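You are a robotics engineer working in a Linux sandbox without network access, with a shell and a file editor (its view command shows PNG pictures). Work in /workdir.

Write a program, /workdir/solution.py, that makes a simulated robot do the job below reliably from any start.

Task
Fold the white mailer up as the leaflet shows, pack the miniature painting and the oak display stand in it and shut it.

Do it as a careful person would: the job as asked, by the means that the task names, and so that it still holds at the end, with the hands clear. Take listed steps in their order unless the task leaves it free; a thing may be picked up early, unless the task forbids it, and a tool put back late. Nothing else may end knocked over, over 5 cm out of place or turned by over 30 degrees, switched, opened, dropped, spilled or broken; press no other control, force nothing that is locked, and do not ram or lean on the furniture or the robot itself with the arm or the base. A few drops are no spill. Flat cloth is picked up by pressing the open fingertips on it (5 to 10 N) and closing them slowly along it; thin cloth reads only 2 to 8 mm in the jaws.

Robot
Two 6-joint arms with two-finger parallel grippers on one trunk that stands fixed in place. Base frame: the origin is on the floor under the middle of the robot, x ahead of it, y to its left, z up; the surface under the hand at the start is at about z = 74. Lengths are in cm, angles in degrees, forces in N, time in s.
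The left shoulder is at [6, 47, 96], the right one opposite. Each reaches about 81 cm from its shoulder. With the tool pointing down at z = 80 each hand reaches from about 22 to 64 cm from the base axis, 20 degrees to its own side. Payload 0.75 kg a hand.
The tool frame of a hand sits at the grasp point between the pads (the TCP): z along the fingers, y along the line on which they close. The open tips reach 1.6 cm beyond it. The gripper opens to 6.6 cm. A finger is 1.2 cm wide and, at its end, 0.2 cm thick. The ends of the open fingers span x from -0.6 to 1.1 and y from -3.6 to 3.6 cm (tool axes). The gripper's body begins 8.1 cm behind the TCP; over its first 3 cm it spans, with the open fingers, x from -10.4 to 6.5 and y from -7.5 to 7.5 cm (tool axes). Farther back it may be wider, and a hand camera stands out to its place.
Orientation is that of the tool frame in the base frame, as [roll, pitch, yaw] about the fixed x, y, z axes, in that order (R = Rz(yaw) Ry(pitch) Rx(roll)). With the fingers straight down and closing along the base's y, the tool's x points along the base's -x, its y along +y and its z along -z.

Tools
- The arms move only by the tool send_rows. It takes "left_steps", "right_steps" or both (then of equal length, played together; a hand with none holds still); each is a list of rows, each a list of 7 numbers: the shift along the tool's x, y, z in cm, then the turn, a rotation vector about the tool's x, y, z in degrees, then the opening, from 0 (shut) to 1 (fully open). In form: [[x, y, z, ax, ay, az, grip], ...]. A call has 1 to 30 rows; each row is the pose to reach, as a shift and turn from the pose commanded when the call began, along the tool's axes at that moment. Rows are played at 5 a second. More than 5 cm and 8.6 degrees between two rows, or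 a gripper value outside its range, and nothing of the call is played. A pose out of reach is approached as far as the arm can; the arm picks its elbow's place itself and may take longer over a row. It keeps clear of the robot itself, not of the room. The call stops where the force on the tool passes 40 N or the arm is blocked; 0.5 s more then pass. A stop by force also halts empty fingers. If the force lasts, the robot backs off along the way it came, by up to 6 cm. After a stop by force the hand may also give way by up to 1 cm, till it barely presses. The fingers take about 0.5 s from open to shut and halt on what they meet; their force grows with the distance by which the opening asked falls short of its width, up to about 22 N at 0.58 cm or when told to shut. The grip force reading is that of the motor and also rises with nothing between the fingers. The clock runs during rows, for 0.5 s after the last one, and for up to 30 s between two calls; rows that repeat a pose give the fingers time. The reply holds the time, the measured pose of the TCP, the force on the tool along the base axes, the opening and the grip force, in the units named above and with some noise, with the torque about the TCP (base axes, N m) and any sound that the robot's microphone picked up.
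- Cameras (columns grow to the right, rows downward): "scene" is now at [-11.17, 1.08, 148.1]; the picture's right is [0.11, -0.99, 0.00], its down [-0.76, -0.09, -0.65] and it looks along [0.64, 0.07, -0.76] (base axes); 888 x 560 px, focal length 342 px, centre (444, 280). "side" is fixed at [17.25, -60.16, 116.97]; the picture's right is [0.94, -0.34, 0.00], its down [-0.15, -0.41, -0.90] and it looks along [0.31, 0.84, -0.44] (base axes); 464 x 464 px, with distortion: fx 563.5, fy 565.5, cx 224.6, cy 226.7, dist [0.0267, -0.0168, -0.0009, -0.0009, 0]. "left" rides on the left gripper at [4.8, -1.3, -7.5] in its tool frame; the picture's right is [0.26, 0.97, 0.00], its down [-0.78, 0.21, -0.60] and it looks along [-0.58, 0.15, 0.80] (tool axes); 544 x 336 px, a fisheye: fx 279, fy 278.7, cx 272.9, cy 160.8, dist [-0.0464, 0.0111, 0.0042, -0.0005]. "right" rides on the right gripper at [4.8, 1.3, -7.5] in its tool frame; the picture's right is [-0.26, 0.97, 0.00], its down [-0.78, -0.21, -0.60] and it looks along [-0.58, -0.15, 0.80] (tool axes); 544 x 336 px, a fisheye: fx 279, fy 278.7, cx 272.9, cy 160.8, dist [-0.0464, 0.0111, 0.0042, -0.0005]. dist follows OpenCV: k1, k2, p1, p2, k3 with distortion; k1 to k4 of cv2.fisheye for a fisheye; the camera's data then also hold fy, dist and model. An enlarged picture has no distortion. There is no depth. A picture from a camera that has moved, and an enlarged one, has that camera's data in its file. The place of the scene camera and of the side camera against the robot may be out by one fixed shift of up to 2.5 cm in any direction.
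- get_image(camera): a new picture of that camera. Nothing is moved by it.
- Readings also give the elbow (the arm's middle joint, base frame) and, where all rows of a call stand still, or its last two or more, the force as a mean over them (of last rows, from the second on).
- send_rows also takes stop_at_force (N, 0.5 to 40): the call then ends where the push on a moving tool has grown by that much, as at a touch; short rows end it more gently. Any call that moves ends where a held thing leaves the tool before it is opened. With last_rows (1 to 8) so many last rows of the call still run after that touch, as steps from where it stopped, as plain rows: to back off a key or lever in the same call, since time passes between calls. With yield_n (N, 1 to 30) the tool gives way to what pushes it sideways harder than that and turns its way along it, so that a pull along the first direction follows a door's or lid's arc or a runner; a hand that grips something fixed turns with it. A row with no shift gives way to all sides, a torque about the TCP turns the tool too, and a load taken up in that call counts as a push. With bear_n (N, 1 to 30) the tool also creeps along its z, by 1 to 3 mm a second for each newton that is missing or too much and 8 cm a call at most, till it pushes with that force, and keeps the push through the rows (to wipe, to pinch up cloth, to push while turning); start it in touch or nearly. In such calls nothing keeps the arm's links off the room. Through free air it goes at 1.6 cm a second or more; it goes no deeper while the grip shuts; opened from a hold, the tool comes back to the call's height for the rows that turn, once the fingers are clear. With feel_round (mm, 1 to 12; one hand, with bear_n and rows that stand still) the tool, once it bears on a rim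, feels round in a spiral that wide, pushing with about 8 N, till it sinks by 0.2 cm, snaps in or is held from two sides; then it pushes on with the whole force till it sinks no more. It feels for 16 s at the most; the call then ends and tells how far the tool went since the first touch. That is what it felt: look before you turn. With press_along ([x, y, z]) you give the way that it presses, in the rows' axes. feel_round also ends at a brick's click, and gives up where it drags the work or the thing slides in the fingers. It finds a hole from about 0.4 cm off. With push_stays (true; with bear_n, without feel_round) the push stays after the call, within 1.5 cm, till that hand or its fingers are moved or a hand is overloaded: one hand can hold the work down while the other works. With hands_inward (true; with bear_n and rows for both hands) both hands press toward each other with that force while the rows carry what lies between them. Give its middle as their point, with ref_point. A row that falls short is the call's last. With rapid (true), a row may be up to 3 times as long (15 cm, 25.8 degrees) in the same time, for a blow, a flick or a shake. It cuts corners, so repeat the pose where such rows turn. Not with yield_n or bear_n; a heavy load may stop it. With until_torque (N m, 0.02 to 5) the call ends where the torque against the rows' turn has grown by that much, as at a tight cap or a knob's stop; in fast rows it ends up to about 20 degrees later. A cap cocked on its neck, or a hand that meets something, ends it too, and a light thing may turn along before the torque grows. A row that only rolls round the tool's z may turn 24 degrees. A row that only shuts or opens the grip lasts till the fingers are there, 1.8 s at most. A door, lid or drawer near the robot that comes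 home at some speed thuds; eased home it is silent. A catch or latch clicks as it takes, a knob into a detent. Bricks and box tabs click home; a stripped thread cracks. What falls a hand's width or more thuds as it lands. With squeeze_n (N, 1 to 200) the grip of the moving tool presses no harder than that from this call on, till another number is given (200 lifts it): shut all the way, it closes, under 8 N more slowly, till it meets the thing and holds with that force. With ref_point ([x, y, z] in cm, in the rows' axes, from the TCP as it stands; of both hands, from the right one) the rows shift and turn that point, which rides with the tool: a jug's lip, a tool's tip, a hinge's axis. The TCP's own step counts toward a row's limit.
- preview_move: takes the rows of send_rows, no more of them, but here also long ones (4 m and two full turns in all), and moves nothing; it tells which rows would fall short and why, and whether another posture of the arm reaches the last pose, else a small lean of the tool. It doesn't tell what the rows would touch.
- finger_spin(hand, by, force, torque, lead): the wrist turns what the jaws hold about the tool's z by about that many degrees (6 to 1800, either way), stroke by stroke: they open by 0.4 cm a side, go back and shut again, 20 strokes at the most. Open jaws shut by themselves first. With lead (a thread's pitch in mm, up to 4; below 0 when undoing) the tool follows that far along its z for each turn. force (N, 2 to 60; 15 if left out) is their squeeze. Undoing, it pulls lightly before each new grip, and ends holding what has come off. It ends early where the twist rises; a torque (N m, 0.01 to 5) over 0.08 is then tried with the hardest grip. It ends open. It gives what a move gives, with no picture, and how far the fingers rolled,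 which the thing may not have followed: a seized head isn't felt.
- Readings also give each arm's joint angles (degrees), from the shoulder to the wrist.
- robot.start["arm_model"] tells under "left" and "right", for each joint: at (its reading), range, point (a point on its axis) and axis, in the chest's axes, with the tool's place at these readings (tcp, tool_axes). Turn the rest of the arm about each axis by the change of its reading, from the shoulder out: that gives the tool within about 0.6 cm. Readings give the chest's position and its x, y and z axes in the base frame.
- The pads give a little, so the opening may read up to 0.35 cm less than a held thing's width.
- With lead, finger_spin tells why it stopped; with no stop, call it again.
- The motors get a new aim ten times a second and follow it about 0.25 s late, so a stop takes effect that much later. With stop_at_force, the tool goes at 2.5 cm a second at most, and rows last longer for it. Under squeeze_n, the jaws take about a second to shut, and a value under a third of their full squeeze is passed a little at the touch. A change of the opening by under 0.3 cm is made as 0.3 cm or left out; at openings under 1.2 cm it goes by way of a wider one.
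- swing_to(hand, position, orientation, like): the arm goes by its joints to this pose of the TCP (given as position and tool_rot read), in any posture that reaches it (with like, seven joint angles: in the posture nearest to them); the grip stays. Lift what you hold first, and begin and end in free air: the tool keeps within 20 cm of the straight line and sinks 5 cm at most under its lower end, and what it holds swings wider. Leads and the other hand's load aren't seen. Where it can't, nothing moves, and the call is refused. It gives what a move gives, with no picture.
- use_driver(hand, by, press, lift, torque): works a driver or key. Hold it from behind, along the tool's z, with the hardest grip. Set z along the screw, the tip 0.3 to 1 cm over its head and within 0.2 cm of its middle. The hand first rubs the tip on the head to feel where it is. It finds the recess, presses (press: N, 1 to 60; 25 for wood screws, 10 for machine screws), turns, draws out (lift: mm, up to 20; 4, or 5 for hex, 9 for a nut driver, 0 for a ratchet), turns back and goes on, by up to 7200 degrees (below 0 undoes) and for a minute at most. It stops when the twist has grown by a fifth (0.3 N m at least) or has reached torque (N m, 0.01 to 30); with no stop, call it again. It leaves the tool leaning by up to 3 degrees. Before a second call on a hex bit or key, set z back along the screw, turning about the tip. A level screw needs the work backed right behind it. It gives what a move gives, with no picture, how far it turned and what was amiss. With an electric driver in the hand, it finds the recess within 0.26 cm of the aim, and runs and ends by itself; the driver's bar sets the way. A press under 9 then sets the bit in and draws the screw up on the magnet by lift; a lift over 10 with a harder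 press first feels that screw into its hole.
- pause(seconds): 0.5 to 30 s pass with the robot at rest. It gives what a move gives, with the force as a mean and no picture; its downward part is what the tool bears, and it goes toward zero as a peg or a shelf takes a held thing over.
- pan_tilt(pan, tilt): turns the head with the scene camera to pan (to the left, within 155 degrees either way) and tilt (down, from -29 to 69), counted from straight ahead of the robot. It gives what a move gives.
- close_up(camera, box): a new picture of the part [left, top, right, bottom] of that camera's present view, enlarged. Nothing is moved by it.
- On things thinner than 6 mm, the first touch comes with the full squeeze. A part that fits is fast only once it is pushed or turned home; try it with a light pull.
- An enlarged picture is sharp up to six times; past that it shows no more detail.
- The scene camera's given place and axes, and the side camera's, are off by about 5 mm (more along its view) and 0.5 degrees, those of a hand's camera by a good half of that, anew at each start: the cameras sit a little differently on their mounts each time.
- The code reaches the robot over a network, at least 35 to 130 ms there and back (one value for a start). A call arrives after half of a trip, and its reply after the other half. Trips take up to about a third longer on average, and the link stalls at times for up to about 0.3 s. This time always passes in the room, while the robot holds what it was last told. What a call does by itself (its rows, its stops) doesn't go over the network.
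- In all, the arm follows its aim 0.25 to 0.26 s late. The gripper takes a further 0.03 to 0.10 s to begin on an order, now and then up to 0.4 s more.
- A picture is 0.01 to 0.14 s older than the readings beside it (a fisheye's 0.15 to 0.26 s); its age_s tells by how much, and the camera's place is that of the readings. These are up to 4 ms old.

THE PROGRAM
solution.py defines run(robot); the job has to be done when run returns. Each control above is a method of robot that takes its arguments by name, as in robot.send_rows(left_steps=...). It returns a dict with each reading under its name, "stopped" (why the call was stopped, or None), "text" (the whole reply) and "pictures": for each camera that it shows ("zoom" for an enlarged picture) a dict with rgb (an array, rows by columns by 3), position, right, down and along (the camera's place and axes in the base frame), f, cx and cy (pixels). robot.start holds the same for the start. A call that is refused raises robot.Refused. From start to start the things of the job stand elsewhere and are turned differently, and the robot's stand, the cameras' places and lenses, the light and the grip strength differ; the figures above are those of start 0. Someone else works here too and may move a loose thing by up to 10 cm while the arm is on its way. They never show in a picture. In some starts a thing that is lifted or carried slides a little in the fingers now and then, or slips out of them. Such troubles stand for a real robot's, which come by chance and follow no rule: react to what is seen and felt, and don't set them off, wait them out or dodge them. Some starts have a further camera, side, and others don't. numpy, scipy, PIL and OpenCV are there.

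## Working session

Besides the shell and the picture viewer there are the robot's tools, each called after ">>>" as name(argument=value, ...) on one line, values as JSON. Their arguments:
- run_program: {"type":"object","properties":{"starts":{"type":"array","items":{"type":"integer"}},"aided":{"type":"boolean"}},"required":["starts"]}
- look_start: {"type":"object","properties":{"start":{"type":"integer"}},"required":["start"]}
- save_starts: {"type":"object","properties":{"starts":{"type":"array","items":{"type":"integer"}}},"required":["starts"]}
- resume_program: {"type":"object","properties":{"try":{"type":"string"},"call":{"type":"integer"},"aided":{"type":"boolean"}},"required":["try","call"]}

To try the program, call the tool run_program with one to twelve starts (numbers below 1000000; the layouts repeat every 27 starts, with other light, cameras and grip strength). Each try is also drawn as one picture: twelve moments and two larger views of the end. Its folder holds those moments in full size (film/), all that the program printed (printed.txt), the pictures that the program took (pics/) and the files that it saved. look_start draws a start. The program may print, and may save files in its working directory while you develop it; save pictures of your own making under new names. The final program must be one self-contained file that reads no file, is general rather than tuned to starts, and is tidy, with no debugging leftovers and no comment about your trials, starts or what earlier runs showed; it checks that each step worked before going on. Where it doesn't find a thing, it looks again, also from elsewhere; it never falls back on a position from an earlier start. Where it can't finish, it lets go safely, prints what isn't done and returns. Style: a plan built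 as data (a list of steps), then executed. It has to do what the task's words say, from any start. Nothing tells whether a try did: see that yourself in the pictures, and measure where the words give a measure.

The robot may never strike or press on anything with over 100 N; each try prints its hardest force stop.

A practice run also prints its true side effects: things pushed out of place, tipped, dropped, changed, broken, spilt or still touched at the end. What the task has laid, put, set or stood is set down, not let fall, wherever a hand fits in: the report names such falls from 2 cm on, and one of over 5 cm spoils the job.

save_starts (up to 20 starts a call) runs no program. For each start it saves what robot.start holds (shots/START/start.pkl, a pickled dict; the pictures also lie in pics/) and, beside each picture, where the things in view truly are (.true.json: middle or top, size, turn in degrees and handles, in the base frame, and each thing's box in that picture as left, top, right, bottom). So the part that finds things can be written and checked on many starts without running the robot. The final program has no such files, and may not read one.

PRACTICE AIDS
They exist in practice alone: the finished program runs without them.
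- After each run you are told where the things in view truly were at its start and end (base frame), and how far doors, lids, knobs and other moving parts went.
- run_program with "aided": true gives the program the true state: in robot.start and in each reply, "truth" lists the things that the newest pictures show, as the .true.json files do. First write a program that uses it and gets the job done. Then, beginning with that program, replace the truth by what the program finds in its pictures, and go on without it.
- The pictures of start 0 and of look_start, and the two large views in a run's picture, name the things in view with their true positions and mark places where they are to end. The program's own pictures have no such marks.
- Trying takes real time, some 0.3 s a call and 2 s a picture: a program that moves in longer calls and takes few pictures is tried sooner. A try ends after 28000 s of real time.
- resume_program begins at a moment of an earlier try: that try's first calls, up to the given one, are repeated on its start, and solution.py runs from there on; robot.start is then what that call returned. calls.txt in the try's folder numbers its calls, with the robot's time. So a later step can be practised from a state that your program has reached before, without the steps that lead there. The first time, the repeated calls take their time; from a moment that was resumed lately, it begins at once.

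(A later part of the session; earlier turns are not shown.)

```bash
cd /workdir; sed -n '/^== 8/,/^== 9/p' runs/061_start6/log.txt | cut -c1-160 | grep -v -E "land|touched|aside|rise|drag" | head -30; sed -n '/^== 10/,$p' runs/061_start6/log.txt | cut -c1-260 | grep -v -E "land|touched|aside|rise|withdraw|hold:" | head -24
```

```text
== 8 fold the back wall up t=406
  look#45 left ok 76 0.27 err 0.17,-0.00,0.02,-0.12,-0.07,-0.53 at 33.88,8.88,-67.59 off -0.3,0.3,1.4
  look#46 scene ok 270 0.68 err -0.00,0.00,-0.03,0.01,0.01,0.01 at 36.68,4.16,-88.66 off -0.2,0.4,0.3 f=69/70 b=57/57 lid=1/1
430 hold:4 r 1.00,-1.29,9.03 m0.0,0.1,-0.0 gap0.0 g0 F20,-9,0 b=53 lid=0
  look#47 right ok 106 0.47 err -0.05,0.14,0.02,-0.25,-0.35,0.05 at 36.71,4.03,-88.64 off -0.2,0.2,0.4
435 hold:7 r 0.91,-1.17,0.46 m0.1,-0.0,-0.2 gap0.0 g0 F10,-5,17 
441 fold_back:7 l -14.31,13.52,12.62 m-0.0,-0.1,-0.2 gap5.38 g0 F-4,-17,4 
442 fold_back:8 l -6.80,10.79,8.30 m-0.0,0.1,-0.0 gap5.38 g0 F-8,-16,7 
444 pinch:1 l -6.79,10.93,8.38 m-0.0,-0.0,-0.1 gap1.79 g0 F-1,-2,3 
# Try 1 to fold the back wall up: the left hand did not get hold of the card
445 withdraw:5 l -6.81,10.94,8.37 m0.0,-0.0,0.0 gap3.31 g0 F-1,-5,1 b=55
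446 withdraw:11 l -11.17,12.40,10.59 m0.2,0.0,0.6 gap3.31 g0 F1,0,-8 
447 withdraw:11 l -10.99,12.35,11.47 m-0.0,0.1,0.5 gap3.31 g0 F2,6,-9 
448 withdraw:11 l -21.12,12.42,15.59 m0.1,0.0,0.4 gap3.31 g0 F3,20,-6 
452 withdraw:5 r 0.90,-1.17,0.49 m-0.0,0.0,-0.0 gap0.0 g0 F13,-6,-1 
454 withdraw:11 r 1.34,-3.07,5.13 m-0.2,0.1,0.5 gap0.0 g0 F-19,9,-7 
455 withdraw:11 r 1.16,-2.97,11.51 m-0.0,0.0,0.5 gap0.0 g0 F3,0,-8 
458 withdraw:11 r 20.92,-2.92,16.03 m0.1,-0.0,-0.0 gap0.0 g0 F-14,8,-1 
  look#48 scene ok 274 0.69 err 0.01,-0.00,-0.02,0.01,0.00,-0.00 at 36.75,4.26,-88.73 off -0.3,0.4,0.3 f=70/70 b=59/55 lid=1/0
466 hold:4 r 1.18,-1.15,9.01 m-0.2,-0.0,-0.0 gap0.0 g0 F21,-8,0 
  look#49 right ok 120 0.52 err -0.04,0.08,-0.02,-0.15,-0.43,-0.03 at 36.76,4.17,-88.67 off -0.2,0.3,0.3
471 hold:7 r 0.95,-1.14,0.44 m0.0,-0.1,-0.1 gap0.0 g1 F2,-2,20 
477 fold_back:7 l -14.47,13.12,12.73 m0.1,-0.0,-0.1 gap5.42 g0 F-6,-17,3 
478 fold_back:8 l -6.82,10.59,8.51 m0.0,0.0,-0.1 gap5.42 g0 F-8,-15,6 
480 pinch:1 l -6.88,10.74,8.43 m0.1,-0.1,-0.0 gap0.7 g0 F-5,-12,4 b=58 LW=12
484 fold_back:10 l -6.85,2.79,9.32 m0.1,-0.3,-0.1 gap0.2 g21 F7,13,-4 b=108 LW=6
487 fold_back:11 r 22.89,-6.09,11.30 m0.1,-0.1,0.0 gap0.0 g0 F-12,6,-3 box 37.0,4.0,-89
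490 fold_back:12 l -6.71,-1.61,6.60 m-0.1,-0.2,-0.3 gap0.23 g20 F6,8,8 b=137 LbE=-2
  wait box 36.8,4.0,-89 b=140 LbE=-7
510 fold_back:14 l -7.04,6.86,9.71 m0.2,-0.0,0.0 gap0.2 g21 F-6,-14,5 box 37.0,4.2,-90 b=83 LbE=-1
== 10 fold the left ears in t=601
  look#53 right ok 44 0.30 err 0.10,0.08,0.02,0.27,0.15,-0.59 at 36.80,4.37,-88.47 off -0.3,0.3,1.5
615 fold_ears:9 l -18.86,10.10,9.84 m-0.0,0.1,0.1 gap0.0 g7 F-4,-10,5 
616 fold_ears:10 l -12.98,9.74,1.93 m0.1,0.2,-0.0 gap0.0 g8 F-6,-11,7 box 37.2,4.2,-90
622 fold_ears:11 l -6.19,3.60,3.51 m0.0,0.1,0.1 gap0.0 g8 F-9,-8,7 LbE=132
  wait LbE=136
641 fold_ears:16 l -10.78,2.98,3.54 m0.2,-0.0,0.3 gap0.0 g7 F4,2,-8 LbE=81
643 fold_ears:17 l -16.77,2.97,10.64 m0.1,0.0,0.2 gap0.0 g8 F7,10,-8 
646 fold_ears:9 l -18.80,-10.43,9.48 m-0.1,0.0,-0.1 gap0.0 g7 F6,10,-8 
  ! send_rows ["left hand out of reach, approached as far as the arm can: row 3 (row 3: the arm would meet the robot's body; short by 0.7 cm and 0.0 degrees)"]
649 fold_ears:10 l -17.16,-10.59,4.90 m-0.0,-0.0,-0.0 gap0.0 g8 F0,-1,1 
# Try 1 to fold the left ears in: a pose is out of reach
  look#54 scene ok 261 0.76 err 0.00,-0.01,-0.01,0.00,-0.00,0.02 at 36.96,4.55,-89.03 off -0.2,0.3,1.0 f=62/62 b=71/70 lid=1/-0 LfE=9/-0 LbE=81/81
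  look#55 right ok 47 0.32 err -0.07,0.13,0.08,0.23,-0.81,-0.53 at 36.99,4.52,-88.42 off -0.2,0.3,1.6
679 fold_ears:9 l -19.21,-9.82,9.63 m0.0,0.1,0.2 gap0.0 g7 F-1,3,5 
680 fold_ears:10 l -13.30,-9.46,1.76 m0.1,0.1,0.1 gap0.0 g8 F-7,-6,7 
686 fold_ears:11 l -6.05,-4.40,3.87 m-0.1,0.0,-0.1 gap0.0 g7 F-6,-3,6 LfE=143
  wait f=61 LfE=145
705 fold_ears:16 l -10.95,-3.68,4.10 m0.2,0.0,0.1 gap0.0 g7 F9,8,-11 LfE=86
707 fold_ears:17 l -16.86,-3.66,11.07 m0.1,-0.0,0.1 gap0.0 g8 F8,10,-8 
  look#56 scene ok 259 0.76 err 0.00,-0.01,-0.01,0.00,-0.00,0.02 at 37.10,4.72,-89.05 off -0.2,0.3,0.9 f=59/61 b=71/70 lid=1/-0 LfE=-1/86 LbE=81/81
# Try 2 to fold the left ears in: the left front ear is at -1 degrees
  look#57 scene ok 266 0.76 err 0.01,-0.01,-0.00,-0.00,-0.00,0.01 at 37.10,4.73,-89.04 off -0.2,0.3,1.0 f=59/61 b=71/70 lid=1/-0 LfE=-2/86 LbE=81/81
  look#58 right ok 42 0.28 err -0.07,-0.09,0.10,0.07,-0.27,-0.06 at 37.17,4.83,-88.96 off -0.1,0.4,1.0
```

```bash
cd /workdir; sed -n '/^== 1 /,$p' runs/061_start3/log.txt | cut -c1-170 | head -34; ls runs/061_start3/pics | head -50 | tr '\n' ' '
```

```text
== 1 move the stand clear of the folding t=54
  spot#15 stand scene 60.26,-10.69,85.99 52 0.62 true 60.1,-10.6,74.8,86
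60 take:2 r 25.19,16.06,9.04 m-0.0,0.3,-0.0 gap6.6 g0 F6,-26,2 
61 take:4 r 25.16,16.24,9.00 m0.0,0.1,0.0 gap6.6 g0 F7,-26,2 
  spot#16 stand right 60.07,-10.93,85.69 54 0.73 true 60.1,-10.6,74.8,86
64 take:4 r 25.25,16.01,4.05 m0.1,0.1,-0.1 gap6.6 g0 F-2,7,6 
  spot#17 stand right 60.08,-10.94,85.67 62 0.84 true 60.1,-10.6,74.8,86
66 take:9 r 25.37,16.21,2.71 m0.0,-0.1,-0.1 gap6.6 g0 F7,-25,5 
67 take:10 r 25.37,16.22,0.69 m0.0,-0.1,-0.1 gap6.6 g0 F5,-22,7 
68 take:13 r 25.25,15.99,0.49 m0.1,0.1,0.1 gap4.27 g15 F-1,7,0 stand 59.8,-10.6,74.9,85
70 rise:2 r 25.47,15.74,1.49 m-0.1,0.3,0.6 gap4.2 g16 F-6,28,-10 stand 59.6,-10.9,75.9,84 tilt2
70 park:20 r 25.47,15.74,1.49 m-0.1,0.3,0.6 gap4.2 g16 F-6,28,-10 
# Try 1 to move the stand clear of the folding: the right hand cannot reach [ 54.  -18.2  76. ]
71 set_down:9 r 25.36,16.04,0.62 m0.0,0.0,-0.1 gap4.2 g16 F7,-24,5 stand 59.9,-10.7,75.1,84 tilt3
72 let_go:2 r 25.31,16.17,0.70 m0.1,-0.1,-0.1 gap6.6 g0 F7,-27,6 stand 59.9,-10.7,74.8,85
73 let_go:3 r 25.35,15.99,3.22 m0.0,0.1,0.3 gap6.6 g0 F-7,28,-9 
75 rise:2 r 25.41,16.14,11.73 m-0.0,-0.1,0.3 gap6.6 g0 F0,-4,-8 
76 withdraw:5 r 25.38,16.15,11.93 m0.0,-0.0,-0.2 gap6.6 g0 F3,-8,-0 
77 withdraw:11 r 27.47,14.71,16.21 m0.1,-0.0,0.3 gap6.6 g0 F-8,29,-1 
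78 withdraw:11 r 27.49,14.61,16.21 m0.0,0.1,0.3 gap6.6 g0 F-6,22,-2 
79 withdraw:11 r 27.53,14.91,20.41 m0.0,-0.2,0.1 gap6.6 g0 F1,-3,-8 
  look#18 scene ok 409 0.99 err -0.01,-0.00,0.00,-0.00,0.00,0.01 at 38.82,10.30,-77.32 off 0.2,-0.3,-0.3
  spot#19 stand scene 60.07,-10.76,85.02 61 0.73 true 59.9,-10.7,74.8,85
86 take:2 r 25.05,16.18,9.22 m0.2,-0.1,-0.2 gap6.6 g0 F8,-27,-0 
87 take:4 r 25.00,16.23,9.14 m0.2,-0.1,-0.1 gap6.6 g0 F-5,17,2 
  spot#20 stand right None true 59.9,-10.7,74.8,85
# Try 2 to move the stand clear of the folding: the oak display stand is not where it was
90 withdraw:5 r 25.00,16.22,9.13 m0.0,0.0,-0.0 gap6.6 g0 F-0,1,0 
91 withdraw:11 r 27.20,14.53,13.53 m-0.0,0.2,0.4 gap6.6 g0 F-7,27,-3 
92 withdraw:11 r 27.19,14.64,13.75 m-0.0,0.1,0.2 gap6.6 g0 F5,-23,-1 
93 withdraw:11 r 27.25,14.72,17.66 m-0.1,0.0,0.2 gap6.6 g0 F1,-3,-8 
  look#21 scene ok 409 0.99 err -0.01,-0.00,0.00,-0.00,-0.00,0.01 at 38.82,10.31,-77.32 off 0.2,-0.3,-0.3
  spot#22 stand scene 60.05,-10.78,85.59 70 0.83 true 59.9,-10.7,74.8,85
100 take:2 r 25.39,16.18,8.97 m-0.2,-0.1,0.0 gap6.6 g0 F7,-28,1 
000_left.json 000_left.png 000_right.json 000_right.png 000_scene.json 000_scene.png 000_side.json 000_side.png 008_scene.json 008_scene.png 010_left.json 010_left.png 012_right.json 012_right.png 015_zoom.json 015_zoom.png 016_zoom.json 016_zoom.png 021_left.json 021_left.png 025_left.json 025_left.png 029_left.json 029_left.png 032_left.json 032_left.png 038_right.json 038_right.png 042_right.json 042_right.png 046_right.json 046_right.png 050_right.json 050_right.png 052_zoom.json 052_zoom.png 057_zoom.json 057_zoom.png 062_right.json 062_right.png 065_right.json 065_right.png 083_zoom.json 083_zoom.png 087_zoom.json 087_zoom.png 092_right.json 092_right.png 100_zoom.json 100_zoom.png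 
```

```bash
cd /workdir && wc -l dev/*.py && cat dev/core.py
```

```text
   353 dev/core.py
   251 dev/core_ctx10.py
   134 dev/core_old.py
   114 dev/dbg.py
    71 dev/dbg_ctx10.py
    19 dev/e1.py
    12 dev/e10.py
    11 dev/e11.py
    10 dev/e12.py
    18 dev/e13.py
    34 dev/e2.py
    38 dev/e3.py
    36 dev/e4.py
    51 dev/e5.py
    21 dev/e6.py
    38 dev/e7.py
    37 dev/e8.py
    19 dev/e9.py
   147 dev/eyes.py
   304 dev/fold.py
   200 dev/hands.py
   495 dev/job.py
   495 dev/job_ctx10.py
   373 dev/job_ctx7.py
   376 dev/job_ctx8.py
   115 dev/lib0.py
    78 dev/mock.py
    90 dev/mock_ctx10.py
    68 dev/opt.py
   224 dev/plan.py
    14 dev/q.py
    25 dev/run.py
    16 dev/sheet.py
    20 dev/tools.py
   342 dev/vis.py
   200 dev/vis_ctx10.py
  4849 total
"""Folds the white mailer as its leaflet shows, packs the painting and the stand, and shuts the lid.

Card springs back, so each crease is bent past its goal and held there for a while. The mailer is tracked as a model of hinged
panels whose edges are laid on the pictures; the same fits tell the errors of the cameras and of the arms' joints.
The mailer's frame has its origin on the table under the middle of its floor, X to the right and Y toward the lid.
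"""
import re
import warnings
from dataclasses import dataclass, field, replace
from itertools import product
from typing import Callable

import cv2
import numpy as np
from scipy.spatial.transform import Rotation as Rot

warnings.filterwarnings('ignore', message='Gimbal lock')
HANDS = ('left', 'right')
SIDE = {'left': -1, 'right': 1}
OTHER = {'left': 'right', 'right': 'left'}
TABLE = 74.0
X, Y, UP = np.eye(3)
PLACE = ('x', 'y', 'yaw')
CAMERA = ('cam x', 'cam y', 'cam z', 'cam rx', 'cam ry', 'cam rz')


class Failed(Exception):
    """A move or a look that did not work out."""


# ---------------------------------------------------------------- geometry
def sind(a):
    return np.sin(np.radians(a))


def cosd(a):
    return np.cos(np.radians(a))


def unit(v):
    return np.array(v, float)/np.linalg.norm(v)


def rot(axis, deg):
    c, s = cosd(deg), sind(deg)
    return np.array({'x': [[1, 0, 0], [0, c, -s], [0, s, c]], 'y': [[c, 0, s], [0, 1, 0], [-s, 0, c]], 'z': [[c, -s, 0], [s, c, 0], [0, 0, 1]]}[axis])


def rotvec(R):
    return np.degrees(Rot.from_matrix(R).as_rotvec())


def turn(v):
    return Rot.from_rotvec(np.radians(v)).as_matrix()


def blend(A, B, f):
    return A@turn(f*rotvec(A.T@B))


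def frame(z, x):
    """Tool axes with the fingers along z and the tool's x as near to x as can be."""
    z = unit(z)
    x = unit(np.array(x, float)-z*(np.array(x, float)@z))
    return np.column_stack([x, np.cross(z, x), z])


def pose(s, outward, backward, spin):
    """Tool axes, in the mailer's frame, for a hand that leans to side s and to the lid; spin turns the tool's x from that side to the lid."""
    z = unit([-s*np.tan(np.radians(outward)), -np.tan(np.radians(backward)), -1])
    return turn(np.degrees(np.arccos(-z[2]))*unit(np.cross(-UP, z)+1e-9))@frame(-UP, [s*cosd(spin), sind(spin), 0])


# ---------------------------------------------------------------- the arms
SHOULDER = {'left': np.array([6., 47, 96]), 'right': np.array([6., -47, 96])}
UPPER, FORE, HAND, CRANK = 30.594, 30.0, 19.97, 11.31
LOW, HIGH = np.array([-175, -104, 13, -174, -104, -174.]), np.array([175, 69.7, 177, 174, 125, 174.])
LAG = np.array([0.17, 1.0, 0.45, 0.2, 0.27, 0.25])            # degrees that friction holds each joint back
SAG = np.array([0, 0.025, 0.015, 0.09, 0.07, 0])              # degrees per cm of the hand's lever
STIFF = np.array([250, 300, 780, 100, 400, 30.])              # N cm per degree
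TIP = np.array([0.33, 0, 1.62])                               # between the fingers' ends, in the tool frame
OPEN = 6.6
BODY = np.array([*product((-3.2, 3.2), (-7.5, 7.5), (-7.2, -10.2)), *product((-10.4, 6.5), (-2.5, 2.5), (-9.4, -14)),
                 *product((-3, 3), (-3, 3), (-23,))])         # corners of the hand, in the tool frame
FURNITURE = np.array([[(-99, -99, 0), (17, 99, 83.3)], [(-99, -99, 0), (99, -36, 91)], [(-99, 61, 0), (99, 99, 200)],
                      [(63, -10, 0), (99, 32, 100)], [(-99, -99, 0), (99, 99, TABLE)]])     # own plate, counter, wall, leaflet, table


def ik(hand, p, R, near=None):
    """Joint angles for a pose of the TCP, or None."""
    s, w = SIDE[hand], p-HAND*R[:, 2]-SHOULDER[hand]
    d = np.linalg.norm(w)
    if d >= UPPER+FORE:
        return None
    swivel, tilt = np.degrees([np.arctan2(w[1], w[0]), np.arctan2(np.hypot(w[0], w[1]), w[2])])
    a, b = (np.degrees(np.arccos((u*u+d*d-v*v)/(2*u*d))) for u, v in ((UPPER, FORE), (FORE, UPPER)))
    M = (rot('z', swivel)@rot('y', tilt+b)).T@R
    wrist = np.degrees([s*np.arctan2(M[1, 2], M[0, 2]), np.arccos(np.clip(M[2, 2], -1, 1)), s*np.arctan2(M[2, 1], -M[2, 0])])
    q = np.array([s*swivel, tilt-a-CRANK, a+b+CRANK, *wrist])
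    if near is None:
        return q
    return min(((v-near+180) % 360-180+near for v in (q, flip(q))), key=lambda v: np.abs(v-near).sum())


def flip(q):
    """The same pose with the wrist bent the other way."""
    return (q*[1, 1, 1, 1, -1, 1]+[180, 180, 180, 0, 180, 0]) % 360-180


def within(q):
    return q is not None and bool(np.all(q >= LOW) and np.all(q <= HIGH))


def chain(hand, q):
    """The TCP, the tool's axes, and a point and the axis of every joint."""
    s, shoulder = SIDE[hand], SHOULDER[hand]
    base = rot('z', s*q[0])
    fore = base@rot('y', q[1]+q[2])
    rolled = fore@rot('z', s*q[3])
    R = rolled@rot('y', q[4])@rot('z', s*q[5])
    elbow = shoulder+UPPER*(base@rot('y', q[1]+CRANK))[:, 2]
    wrist = elbow+FORE*fore[:, 2]
    return (wrist+HAND*R[:, 2], R, np.array([shoulder, shoulder, elbow, wrist, wrist, wrist]),
            np.array([s*UP, base[:, 1], base[:, 1], s*fore[:, 2], rolled[:, 1], s*R[:, 2]]))


@dataclass
class Aim:
    """Where a hand is to be: at is the end of the finger on the tool's side (-1 or 1; 0 for between the two)."""
    at: np.ndarray
    R: np.ndarray
    gap: float = OPEN
    side: int = 0
    push: np.ndarray = field(default_factory=lambda: np.zeros(3))     # the force that it is to bear with
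    bite: float = 0.                                                  # how much narrower than gap the jaws are told to go

    def tip(self, side=0):
        return self.at+self.R[:, 1]*(side-self.side)*self.gap/2

    def shifted(self, by, **changes):
        return replace(self, at=self.at+by, **changes)

    def eased(self, **changes):
        return replace(self, push=np.zeros(3), **changes)

    def outline(self):
        """Points on the edges of the finger that is meant, or of both."""
        b = np.arange(0, 5.8, 0.15)
        return np.concatenate([np.column_stack([x, s*y, -b])@self.R.T+self.tip(s) for s in ([self.side] if self.side else [-1, 1])
                               for x in (-0.52-0.32*b, 0.52+0.19*b) for y in (0.08*b, 0.1+0.45*b)])

    def toward(self, goal, f):
        at, gap, push, bite = (a+f*(b-a) for a, b in ((self.tip(goal.side), goal.at), (self.gap, goal.gap), (self.push, goal.push), (self.bite, goal.bite)))
        return Aim(at, blend(self.R, goal.R, f), gap, goal.side, push, bite)


class Arm:
    """One arm's readings, and what is known of their errors."""

    def __init__(self, rig, name):
        self.rig, self.name = rig, name
        self.offset = np.zeros(6)                                     # from the read to the true joint angles
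        self.trail = np.array([-LAG, LAG])                            # what a joint trails by, going up and going down
        self.command, self.aim = (*self.read(), self.gap/OPEN), self.now()

    def reading(self, what):
        return np.array(self.rig.last[f'{self.name}_{what}'], float)

    def read(self):
        return self.reading('position'), Rot.from_euler('xyz', self.reading('tool_rot'), degrees=True).as_matrix()

    @property
    def gap(self):
        return float(self.reading('finger_gap'))

    @property
    def squeeze(self):
        return float(self.reading('gripper_force'))

    def joints(self):
        raw = np.delete(self.reading('joint angles'), 2)
        q = ik(self.name, *self.read(), raw)
        return raw if q is None or np.abs(q-raw).max() > 1.5 else q

    def now(self):
        p, R = chain(self.name, self.joints()+self.offset)[:2]
        return Aim(p+R@TIP, R, self.gap)

    def miss(self, aim):
        return aim.at-self.now().tip(aim.side)

    def solve(self, aim, near=None):
        q = ik(self.name, aim.tip()-aim.R@TIP, aim.R, near)
        return None if q is None else q-self.offset

    def reach(self, aim, near=None):
        q = self.solve(aim, near)
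        if not within(q):
            raise Failed(f'the {self.name} hand cannot reach {aim.at.round(1)}')
        return q

    def cramp(self, aim):
        """0 for an easy pose; more the nearer it is to the end of a joint's range or to the furniture."""
        q = self.solve(aim)
        if not within(q):
            return np.inf
        body = (aim.tip()+(BODY-TIP)@aim.R.T)[:, None]
        clear = np.maximum(FURNITURE[:, 0]-body, body-FURNITURE[:, 1]).max(2).min(0)
        room = np.array([*np.minimum(q-LOW, HIGH-q)/15, (q[2]-CRANK)/50, q[4]/25, *clear/3.5])
        return np.sum(np.clip(1-room, 0, None)**2)

    def row(self, aim, q, way):
        """The pose and grip to command so that the soft joints, going this way, end up at q."""
        _, R, points, axes = chain(self.name, q)
        weight, load = (np.sum(np.cross(at-points, force)*axes, 1) for at, force in ((points[3]+9*R[:, 2]-R[:, 0], -UP), (aim.at, aim.push)))
        trail = SAG*weight+self.trail[0]*(1+way)/2+self.trail[1]*(1-way)/2
        return (*chain(self.name, np.clip(q-trail+load/STIFF, LOW, HIGH))[:2], np.clip((aim.gap-aim.bite)/OPEN, 0, 1))

    def rows(self, aims):
        """The rows for some aims, the joint angles at the last, and the way that each joint goes there."""
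        q, rows = self.joints(), []
        for aim in aims:
            last, q = q, self.reach(aim, q)
            way = np.clip((q-last)/0.1, -1, 1)
            rows.append(self.row(aim, q, way))
        return rows, q, way


class Rig:
    """Moves the two arms."""

    def __init__(self, robot):
        self.robot, self.last, self.clicks, self.order = robot, robot.start, 0, list(HANDS)
        self.arms = {name: Arm(self, name) for name in HANDS}

    def call(self, control, **arguments):
        try:
            reply = getattr(self.robot, control)(**arguments)
        except self.robot.Refused as refusal:
            raise Failed(f'{control} was refused: {refusal}') from None
        if 'left_position' in reply:
            self.last = reply
            self.clicks += reply['text'].count('click')
        return reply

    def wait(self, seconds):
        self.call('pause', seconds=seconds)

    def swing_joints(self, arm, p, R, like):
        self.call('swing_to', hand=arm.name, position=p.tolist(), orientation=Rot.from_matrix(R).as_euler('xyz', degrees=True).tolist(),
                  like=np.insert(like, 2, 0).tolist())
        arm.command = p, R, arm.command[2]

    def swing(self, hand, aim, flipped=False):
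        """Goes to an aim joint by joint; flipped bends the wrist the other way."""
        arm = self.arms[hand]
        q = arm.reach(aim)
        if flipped:
            q = arm.reach(aim, flip(q))
        self.swing_joints(arm, *arm.row(aim, q, 0)[:2], q)
        arm.aim = arm.aim.eased(at=aim.tip(), R=aim.R, side=0)
        if self.last['stopped']:
            self.halt(self.last['stopped'])

    def anchor(self):
        """A stop, or a high force, puts the measured pose in place of the commanded one: this commands it anew."""
        for arm in self.arms.values():
            try:
                self.swing_joints(arm, *arm.command[:2], arm.joints())
            except Failed:
                arm.command = (*arm.read(), arm.command[2])

    def halt(self, why):
        for arm in self.arms.values():
            arm.aim = replace(arm.now(), bite=arm.aim.bite)
            arm.command = arm.row(arm.aim, arm.joints(), 0)
        self.anchor()
        raise Failed(why)

    def send(self, rows, **options):
        """Plays each arm's rows, with further ones between any that lie too far apart."""
        done = {arm: [arm.command] for arm in rows}
        while next(iter(rows.values())):
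            if any(np.linalg.norm(r[0][0]-done[arm][-1][0]) > 4.8 or np.linalg.norm(rotvec(done[arm][-1][1].T@r[0][1])) > 8.3
                   for arm, r in rows.items()):
                for arm, r in rows.items():
                    p, R, _ = done[arm][-1]
                    r.insert(0, ((p+r[0][0])/2, blend(R, r[0][1], 0.5), r[0][2]))
            else:
                for arm, r in rows.items():
                    done[arm].append(r.pop(0))
        first, end = 1, len(next(iter(done.values())))
        while first < end:
            last, steps = min(first+30, end), {}
            for arm, r in done.items():
                p0, R0, _ = arm.command
                steps[arm.name+'_steps'] = [[*((p-p0)@R0).tolist(), *rotvec(R0.T@R).tolist(), float(grip)] for p, R, grip in r[first:last]]
            stopped = self.call('send_rows', **steps, **options)['stopped']
            slack = re.search(r'row (\d+).*held thing left', stopped or '')      # card that eases between the fingers counts as such
            if slack:
                last = min(first+int(slack[1]), last)
            elif stopped or 'out of reach' in self.last['text']:
                self.halt(stopped or 'a pose is out of reach')
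            for arm, r in done.items():
                arm.command = r[last-1]
            if slack or any(np.linalg.norm(arm.reading('contact_force')) > 38 for arm in self.arms.values()):
                self.anchor()
            first = last

    def move(self, ways, step=2., spin=5., hold=0, free=False, **options):
        """Takes each hand named in ways through its aims, in step with the other. A free move also shows how the joints trail."""
        self.order.sort(key=lambda hand: hand in ways)
        ways = {self.arms[hand]: way if isinstance(way, list) else [way] for hand, way in ways.items()}
        aims = {arm: [arm.aim] for arm in ways}
        for i in range(max(map(len, ways.values()))):
            legs = {arm: (aims[arm][-1], way[min(i, len(way)-1)]) for arm, way in ways.items()}
            n = int(np.ceil(max(max(np.linalg.norm(b.at-a.tip(b.side))/step, np.linalg.norm(rotvec(a.R.T@b.R))/spin,
                                    np.linalg.norm(b.push-a.push)/10, abs(b.side*(b.gap-a.gap))/0.6, 0.1) for a, b in legs.values())))
            for arm, (a, b) in legs.items():
                aims[arm] += [a.toward(b, (k+1)/n) for k in range(n)]
        plans, before = {arm: arm.rows(aims[arm][1:]) for arm in ways}, {arm: arm.joints() for arm in ways}
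        self.send({arm: rows+rows[-1:]*hold for arm, (rows, _, _) in plans.items()}, **options)
        for arm, (_, q, way) in plans.items():
            arm.aim = aims[arm][-1]
            for j in np.nonzero(free & (np.abs(way) == 1) & (np.abs(arm.joints()-before[arm]) > 0.3))[0]:
                arm.trail[int(way[j] < 0), j] += 0.4*np.clip(arm.joints()[j]-q[j], -0.5, 0.5)

    def travel(self, ways, **options):
        """A move through free air, on which the wrist rolls the way that its range allows."""
        paths = {hand: [] for hand in ways}
        for hand, way in ways.items():
            arm = self.arms[hand]
            start, q = arm.aim, arm.joints()
            for goal in way if isinstance(way, list) else [way]:
                end = arm.reach(goal)
                paths[hand] += [replace(start.toward(goal, f), R=chain(hand, q+f*(end-q)+arm.offset)[1]) for f in (0.25, 0.5, 0.75)]+[goal]
                start, q = goal, end
        self.move(paths, step=4., spin=7.5, free=True, **options)

    def track(self, hand, aims):
        """Goes from aim to aim, and takes the miss at each into account for the next."""
        miss = np.zeros(3)
        for aim in aims:
            self.move({hand: aim.shifted(miss)}, step=0.6)
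            miss += np.clip(0.7*self.arms[hand].miss(aim), -0.3, 0.3)

    def firm(self, hand):
        """Pushes on till the hand is where it was aimed."""
        arm = self.arms[hand]
        goal, way = arm.aim, unit(arm.aim.push)
        for _ in range(3):
            if arm.miss(goal)@way > 0.1:
                self.move({hand: arm.aim.shifted(min(arm.miss(goal)@way, 0.6)*way)})
```

```bash
cd /workdir && cat dev/vis.py
```

```text
# ---------------------------------------------------------------- the mailer's shape
THICK = 0.3


def cut_panels():
    """name: (parent, point on the crease, way out from the crease, cut edges), all in the flat blank's frame."""
    def arc(cx, cy, r, a, b, n=5):
        return [(cx+r*cosd(t), cy+r*sind(t)) for t in np.linspace(a, b, n)]
    ear = [(8.97, 5.95), (13.75, 5.95), (14.1, 6.3), (14.1, 9.75), (11.6, 11.2), (8.97, 11.37)]
    inner = [(15.92, 5.4), (21.4, 5.07), (21.4, 4.05), (21.7, 3.95), (21.7, 2.0), (21.4, 1.9)]
    wing = [(8.18, 11.85), (9, 12), (10, 12.45), (11, 13.35), (12, 14.7), (13.1, 16.4), (13.1, 20.1), (8.18, 21.82)]
    tuck = [(7.7, 22.5), *arc(5.6, 25.7, 2.1, 0, 90)]
    panels = {
        'floor': (None, (0, 0), (0, 0), [[(-9.32, -5.65)], [(9.32, -5.65)], [(9.32, 5.65)], [(-9.32, 5.65)]]),
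        'front': ('floor', (0, -5.65), (0, -1),
                  [[(8.97, -5.65)], [(8.97, -11.55), *arc(0, -11.55, 1.2, 0, 180), (-8.97, -11.55)], [(-8.97, -5.65)]]),
        'back': ('floor', (0, 5.65), (0, 1), [[(8.97, 5.65)], [(8.97, 11.55)], [(-8.97, 11.55)], [(-8.97, 5.65)]]),
        'lid': ('back', (0, 11.55), (0, 1), [[(8.18, 11.55)], [(8.18, 22.5)], [(-8.18, 22.5)], [(-8.18, 11.55)]]),
        'tuck': ('lid', (0, 22.5), (0, 1), [tuck+[(-x, y) for x, y in tuck[::-1]]])}
    for side, s in SIDE.items():
        for name, parent, crease, cuts in (
                ('front ear', 'front', 8.99, [[(x, -y) for x, y in ear]]),
                ('back ear', 'back', 8.99, [ear]),
                ('outer', 'floor', 9.32, [[(9.32, 5.8), (15.22, 5.8)], [(15.22, -5.8), (9.32, -5.8)]]),
                ('top', f'{side} outer', 15.22, [[(15.22, 5.4), (15.92, 5.4)], [(15.92, -5.4), (15.22, -5.4)]]),
                ('inner', f'{side} top', 15.92, [inner+[(x, -y) for x, y in inner[::-1]]]),
                ('wing', 'lid', 8.18, [wing])):
            panels[f'{side} {name}'] = (parent, (s*crease, 0), (s, 0), [[(s*x, y) for x, y in cut] for cut in cuts])
    return panels


PANELS = cut_panels()
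OUTLINES = {name: np.array([p for cut in cuts for p in cut], float) for name, (_, _, _, cuts) in PANELS.items()}


def rim(name, spacing=0.5):
    """Points along a panel's cut edges, and the way out of the panel at each."""
    x, y = OUTLINES[name].T
    sense = np.sign(np.sum(x*np.roll(y, -1)-y*np.roll(x, -1)))
    points = []
    for cut in PANELS[name][3]:
        for a, b in zip(np.array(cut[:-1]), np.array(cut[1:])):
            n, d = int(round(np.linalg.norm(b-a)/spacing)), unit(b-a)
            points += [(*(a+(b-a)*(i+0.5)/n), sense*d[1], -sense*d[0]) for i in range(n)]
    return np.array(points).reshape(-1, 4)


def crease_line(name, spacing=0.5):
    """Points along the crease by which a panel hangs on its parent."""
    _, at, way, _ = PANELS[name]
    corners = OUTLINES[name][np.abs((OUTLINES[name]-at)@way) < 0.1]
    return np.linspace(corners.min(0), corners.max(0), int(np.ptp(corners, axis=0).max()/spacing))[1:-1]


RIMS = {name: rim(name) for name in PANELS}
CREASES = {name: crease_line(name) for name in PANELS if PANELS[name][0]}


def family(name):
    """A panel and all that hang on it."""
    return [name]+[n for child in PANELS if PANELS[child][0] == name for n in family(child)]


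def placed(state):
    """Axes and origin of every panel, for a state with x, y, yaw and the creases' angles."""
    panels = {'floor': (rot('z', state['yaw']), np.array([state['x'], state['y'], TABLE+THICK/2]))}
    for name, (parent, at, way, _) in PANELS.items():
        if parent:
            (R, p), at, a = panels[parent], np.array([*at, 0.]), state.get(name, 0.)
            K = np.array([[0, 0, -way[0]], [0, 0, -way[1]], [way[0], way[1], 0]])
            fold = np.eye(3)+sind(a)*K+(1-cosd(a))*K@K
            panels[name] = (R@fold, p+R@(at-fold@at))
    return panels


def over(name, points):
    """Which points, given in a panel's own frame, lie over it."""
    a, b, x, y = OUTLINES[name], np.roll(OUTLINES[name], -1, 0), points[:, :1], points[:, 1:2]
    dx, dy = (b-a).T
    crossing = ((a[:, 1] > y) != (b[:, 1] > y)) & (x < a[:, 0]+(y-a[:, 1])*dx/np.where(dy, dy, 1))
    return crossing.sum(1) % 2 == 1


def hidden(points, eye, panels, dark):
    """Which edge points the eye cannot make out: a panel hides them, or they are not dark and have a white panel behind them."""
    out = np.zeros(len(points), bool)
    for name, (R, p) in panels.items():
        a, b = (eye-p)@R, (points-p)@R
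        t = a[2]/(a[2]-b[:, 2]+1e-9)
        out |= over(name, a+t[:, None]*(b-a)) & (t > 0) & ((t < 1) | ~dark) & (np.abs(b[:, 2]) > THICK)
    return out


# ---------------------------------------------------------------- pictures
class View:
    """A picture, with its camera turned about pivot and shifted from the place that is given for it."""

    def __init__(self, picture, pivot=np.zeros(3), shift=np.zeros(3), R=np.eye(3)):
        self.rgb = np.asarray(picture['rgb'])[..., :3].astype(np.float32)
        self.pivot = pivot+shift
        self.at = self.pivot+R@(np.array(picture['position'], float)-pivot)
        self.axes = R@Rot.from_matrix(np.column_stack([picture[k] for k in ('right', 'down', 'along')])).as_matrix()
        self.f = np.array([picture['f'], picture.get('fy') or picture['f']], float)
        self.centre = np.array([picture['cx'], picture['cy']], float)
        self.fisheye = picture['dist'] if 'fish' in str(picture.get('model')) else None

    def pose(self, state):
        """The camera's place and axes, with the further errors that state may hold."""
        error = np.array([state.get(k, 0.) for k in CAMERA])
        R = turn(error[3:])
        return self.pivot+error[:3]+R@(self.at-self.pivot), R@self.axes

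    def pixels(self, points, state={}):
        at, axes = self.pose(state)
        v = (np.asarray(points, float)-at)@axes
        if self.fisheye is None:
            scale = 1/np.maximum(v[..., 2], 1e-3)
        else:
            r = np.hypot(v[..., 0], v[..., 1])+1e-9
            t = np.arctan2(r, v[..., 2])
            scale = t*(1+sum(k*t**(2*i+2) for i, k in enumerate(self.fisheye)))/r
        return v[..., :2]*scale[..., None]*self.f+self.centre

    def inside(self, px, margin=3):
        return np.all((px > margin) & (px < np.array(self.rgb.shape[1::-1])-margin), axis=-1)

    def whiteness(self):
        return cv2.GaussianBlur(self.rgb[..., [0, 2]].min(2), (0, 0), 0.8)

    def darkness(self):
        return 255-2*cv2.GaussianBlur(np.minimum(self.rgb.max(2), 125), (0, 0), 0.8)

    def colour(self):
        """How much redder and bluer than the blue table each pixel is, against its green."""
        logs = np.log(cv2.GaussianBlur(self.rgb, (0, 0), 0.8)+10)
        tint = logs[..., [0, 2]]-logs[..., 1:2]
        cool = (tint[..., 1]-tint[..., 0])*(self.rgb[..., 2] > 60)
        return np.moveaxis(tint-np.median(tint[cool > np.percentile(cool, 96)-0.12], axis=0), -1, 0)


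def sample(image, px):
    px = (px-0.5).astype(np.float32)
    return cv2.remap(image, px[..., 0], px[..., 1], cv2.INTER_LINEAR, borderMode=cv2.BORDER_REPLICATE)


@dataclass
class Shape:
    """Something in a view that is lighter in image than floor and than its surround.

    edges(state, sight) gives points on its edges and, if sight is set, the way out of it and along the edge at each, and which show."""
    view: View
    image: np.ndarray
    floor: float
    edges: Callable

    def across(self, state, reach, n=41):
        """How the image drops along short lines across the edges."""
        view = self.view
        points, out, along, shown = self.edges(state, True)
        px = view.pixels(points, state)
        tangent = view.pixels(points+0.1*along, state)-px
        normal = tangent[:, ::-1]*[1, -1]/(np.linalg.norm(tangent, axis=1, keepdims=True)+1e-9)
        widen = np.sum((view.pixels(points+0.1*out, state)-px)*normal, 1)/0.1
        normal *= np.sign(widen)[:, None]
        scale = view.f[0]/np.linalg.norm(points-view.pose(state)[0], axis=1)
        steps = np.linspace(-1, 1, n)*np.maximum(reach*scale, 3)[:, None]
        line = px[:, None]+steps[..., None]*normal[:, None]
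        gap = np.maximum(1.2, 0.03*scale)[:, None, None]*normal[:, None]
        inner, outer = (sum(sample(self.image, line+s*gap+k*tangent[:, None]) for k in (-1.5, 0, 1.5))/3 for s in (-1, 1))
        drop = (inner-outer)/(inner+20)*(inner > self.floor)
        return px, normal, scale, steps, drop, shown & view.inside(px) & (np.abs(widen) > 0.12*scale)

    def score(self, state, reach=0.22):
        *_, drop, shown = self.across(state, reach, 9)
        return np.sum(np.minimum(drop.max(1), 0.2)[shown]-0.07)

    def snap(self, state, spread, reaches):
        """Moves the values named in spread (their likely errors) till the edges lie on those in the picture."""
        keys, sigma = list(spread), np.array(list(spread.values()), float)
        value = first = np.array([state.get(k, 0.) for k in keys])

        def at(values):
            return {**state, **dict(zip(keys, values))}

        def misses(values):
            now = at(values)
            return (np.sum((self.view.pixels(self.edges(now, False), now)-target)*normal, 1)/scale)[good]
        for reach in reaches:
            px, normal, scale, steps, drop, shown = self.across(at(value), reach)
            n = drop.shape[1]
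            best = np.argmax(drop*(1-0.3*np.linspace(-1, 1, n)**2), 1)
            peak = drop[np.arange(len(px)), best]
            weight = np.clip(drop-0.7*peak[:, None], 0, None)*(np.abs(np.arange(n)-best[:, None]) <= 6)+1e-12
            good = shown & (peak > 0.12) & (best > 0) & (best < n-1)
            target = px+((weight*steps).sum(1)/weight.sum(1))[:, None]*normal
            miss, step = misses(value), np.zeros(len(keys))
            slope = np.column_stack([(misses(value+d)-miss)/0.01 for d in np.diag(sigma*0.01)])
            for tolerance in reach*np.array([0.5, 0.3, 0.2, 0.2, 0.2]):
                w = 1/(1+((miss+slope@step)/tolerance)**2)**2/(3*tolerance)**2
                firmness = slope.T@(slope*w[:, None])+np.eye(len(keys))
                step = -np.linalg.solve(firmness, slope.T@(w*miss)+(value-first)/sigma)
            value = value+step*sigma
        hits = np.sum(np.abs(misses(value)) < 0.09)
        return Fit(at(value), np.linalg.inv(firmness)*np.outer(sigma, sigma), hits, hits/max(shown.sum(), 20))


@dataclass
class Fit:
    state: dict
    doubt: np.ndarray           # covariance of the values that were moved
    hits: int                   # edge points that were found
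    share: float                # the same, as a share of those that should show


def mailer_shape(view, state, names=tuple(PANELS)):
    """The cut edges of these panels, and those of their folded creases that stand out against the background."""
    walled = [f'{side} {part}' for side in SIDE if state.get(f'{side} top', 0) > 60 for part in ('front ear', 'back ear', 'inner')]
    cut = [n for n in names if n not in walled]
    folded = [n for n in cut if n in CREASES and state.get(n, 0) > 35]
    image, lift = view.whiteness(), {}

    def edges(now, sight):
        panels, eye = placed(now), view.pose(now)[0]
        points = np.concatenate([line[n][:, :2]@panels[n][0].T[:2]+panels[n][1] for line, some in ((RIMS, cut), (CREASES, folded)) for n in some])
        if not sight:
            return points+lift['all']
        parts = []
        for n in cut:
            R, p = panels[n]
            out, face = RIMS[n][:, 2:]@R.T[:2], np.sign((eye-p)@R[:, 2])*R[:, 2]
            ray = eye-p-RIMS[n][:, :2]@R.T[:2]
            dark = np.sum(out*ray, 1) > 0.25*np.linalg.norm(ray, axis=1)                          # the cut face shows
            parts.append((0*out+face, out-dark[:, None]*face, np.cross(out, R[:, 2]), np.ones(len(out), bool), dark))
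        for n in folded:
            (parent, _, way, _), (R, p) = PANELS[n], panels[n]
            leaves = np.array([R[:, :2]@way, -panels[parent][0][:, :2]@way])
            along = np.cross(leaves[0], R[:, 2])
            out = unit(np.cross(along, p+R[:, :2]@CREASES[n][0]-eye))
            out, each = -out*np.sign(leaves[0]@out), np.ones((len(CREASES[n]), 1))
            parts.append((each*out, each*out, each*along, each[:, 0]*(leaves@out).max() < -0.08, each[:, 0] < 0))
        face, out, along, shown, dark = (np.concatenate(v) for v in zip(*parts))
        lift['all'] = face*THICK/2
        return points+lift['all'], out, along, shown & ~hidden(points+lift['all'], eye, panels, dark)
    return Shape(view, image, 70, edges)


def mailer_faces(state):
    return [OUTLINES[name]@R.T[:2]+p for name, (R, p) in placed(state).items()]


def sweep(view, state, name, angles):
    """The angle of a crease at which its panels' edges show best."""
    shape = mailer_shape(view, {**state, name: max(angles)}, family(name))
    scores = np.array([shape.score({**state, name: a}) for a in angles])
    return angles[(scores > scores.max()-0.3) & (np.abs(angles-angles[scores.argmax()]) < 15)].mean()


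def search(view, image, faces, state, reach, yaws, grain=0.3):
    """Where within reach a thing's outline best covers the light part of image. Gives its state and a score of up to 1."""
    eye, centre = view.at, np.array([state['x'], state['y']])

    def cast(yaw):
        return [eye[:2]+(f[:, :2]-eye[:2])*(eye[2]-TABLE)/(eye[2]-f[:, 2:])-centre for f in faces({**state, 'yaw': yaw})]
    size, n = int(max(np.abs(np.concatenate(cast(yaw))).max()+2.5 for yaw in yaws)/grain), int(reach/grain)
    x, y = np.meshgrid(*(c+grain*np.arange(-size-n, size+n+1) for c in centre))
    px = view.pixels(np.stack([x, y, 0*x+TABLE], -1))
    flat, best = (sample(image, px)*view.inside(px)).astype(np.float32), (state, -1)
    for yaw in yaws:
        mask = np.zeros((2*size+1, 2*size+1), np.uint8)
        for face in cast(yaw):
            cv2.fillPoly(mask, [np.round(face/grain+size).astype(np.int32)], 1)
        ring = cv2.dilate(mask, cv2.getStructuringElement(cv2.MORPH_ELLIPSE, (13, 13)))-mask
        _, score, _, at = cv2.minMaxLoc(cv2.matchTemplate(flat, (mask/mask.sum()-ring/ring.sum()).astype(np.float32), cv2.TM_CCORR))
        if score > best[1]:
            best = {**state, 'x': centre[0]+grain*(at[0]-n), 'y': centre[1]+grain*(at[1]-n), 'yaw': yaw}, score
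    return best


def card_pixels(view):
    """1 for white card, 0 for other things, and between the two where the dark robot hides the table."""
    red, _ = view.colour()
    return 0.5+(np.clip((0.13-np.abs(red-0.19))/0.07, 0, 1)-0.5)*np.clip((view.rgb.max(2)-70)/25, 0, 1)


def fit_fingers(view, tcp, R, gap):
    """How far the hand camera sits from its given place, in base axes, by the outline of the fingertips."""
    points, out, along = [], [], []
    for s in (-1, 1):
        near, far, back = np.array([0.85, s*gap/2, TIP[2]]), np.array([-0.19, s*gap/2, TIP[2]]), np.array([0.85, s*(gap/2+0.08), TIP[2]])
        flank, ridge = np.array([-0.32, s*0.08, -1]), np.array([0.19, s*0.47, -1])
        for a, b, way, n in ((0.8*near+0.2*far, 0.8*far+0.2*near, [0, 0, 1], 8), (far+0.3*flank, far+2.2*flank, [-1, -s, 0], 12),
                             (back+0.3*ridge, back+2.2*ridge, [1, s, 0], 12)):
            points, out, along = points+list(np.linspace(a, b, n)), out+[unit(way)]*n, along+[unit(b-a)]*n
    points, out, along = np.array(points)@R.T+tcp, np.array(out)@R.T, np.array(along)@R.T
    shape = Shape(view, view.darkness(), 80, lambda now, sight: (points, out, along, True) if sight else points)
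    shifts = np.stack(np.meshgrid(*[np.arange(-0.7, 0.71, 0.07)]*3), -1).reshape(-1, 1, 3)
    inner, outer = (sample(shape.image, view.pixels(points+s*0.12*out-shifts)) for s in (-1, 1))
    guess = dict(zip(CAMERA, shifts[np.argmax(np.minimum(inner-outer, 60).mean(1)), 0]))
    return shape.snap(guess, dict.fromkeys(guess, 0.3), (0.25, 0.12, 0.08))


# ---------------------------------------------------------------- the things to be packed
@dataclass
class Thing:
    name: str
    size: tuple                 # length, width, height
    blue: float                 # its colour, as View.colour gives it
    hand: str
    parking: tuple              # a place on the table, clear of the folding
    seat: tuple                 # its place in the mailer

    def pose(self, state):
        return (np.array([state['x'], state['y'], state.get('z', TABLE+self.size[2]/2)]),
                rot('z', state['yaw'])@rot('y', state.get('pitch', 0.))@rot('x', state.get('roll', 0.)))

    def faces(self, state):
        p, R = self.pose(state)
        square = np.array([[s, 1, 1, s, 1, -1, s, -1, -1, s, -1, 1] for s in (-1, 1)]).reshape(2, 4, 3)
        return [p+np.roll(face, k, 1)*self.size/2@R.T for k in range(3) for face in square]

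    def pixels(self, view):
        red, blue = view.colour()
        return np.clip((red-0.21)/0.07, 0, 1)*np.clip((0.33-np.abs(blue-self.blue))/0.1, 0, 1)

    def shape(self, view):
        """The outline of the thing as a block."""
        axes, size, ridges = np.eye(3), np.array(self.size), []
        for k, a, b in product(range(3), (-1, 1), (-1, 1)):
            one, other = a*axes[k-1], b*axes[k-2]
            ridges += [((one+other)*size/2+t*axes[k], one, other, axes[k]) for t in np.arange(0.2-size[k]/2, size[k]/2, 0.3)]
        local, one, other, along = np.array(ridges).transpose(1, 0, 2)

        def edges(now, sight):
            p, R = self.pose(now)
            if not sight:
                return p+local@R.T
            ray = (view.pose(now)[0]-p)@R-local
            facing = [np.sum(ray*normal, 1, keepdims=True) for normal in (one, other)]
            out = one*np.abs(facing[1])+other*np.abs(facing[0])
            return p+local@R.T, out/np.linalg.norm(out, axis=1, keepdims=True)@R.T, along@R.T, (facing[0]*facing[1])[:, 0] < 0
        return Shape(view, np.clip(50+250*view.colour()[0], 0, 130), 90, edges)
```

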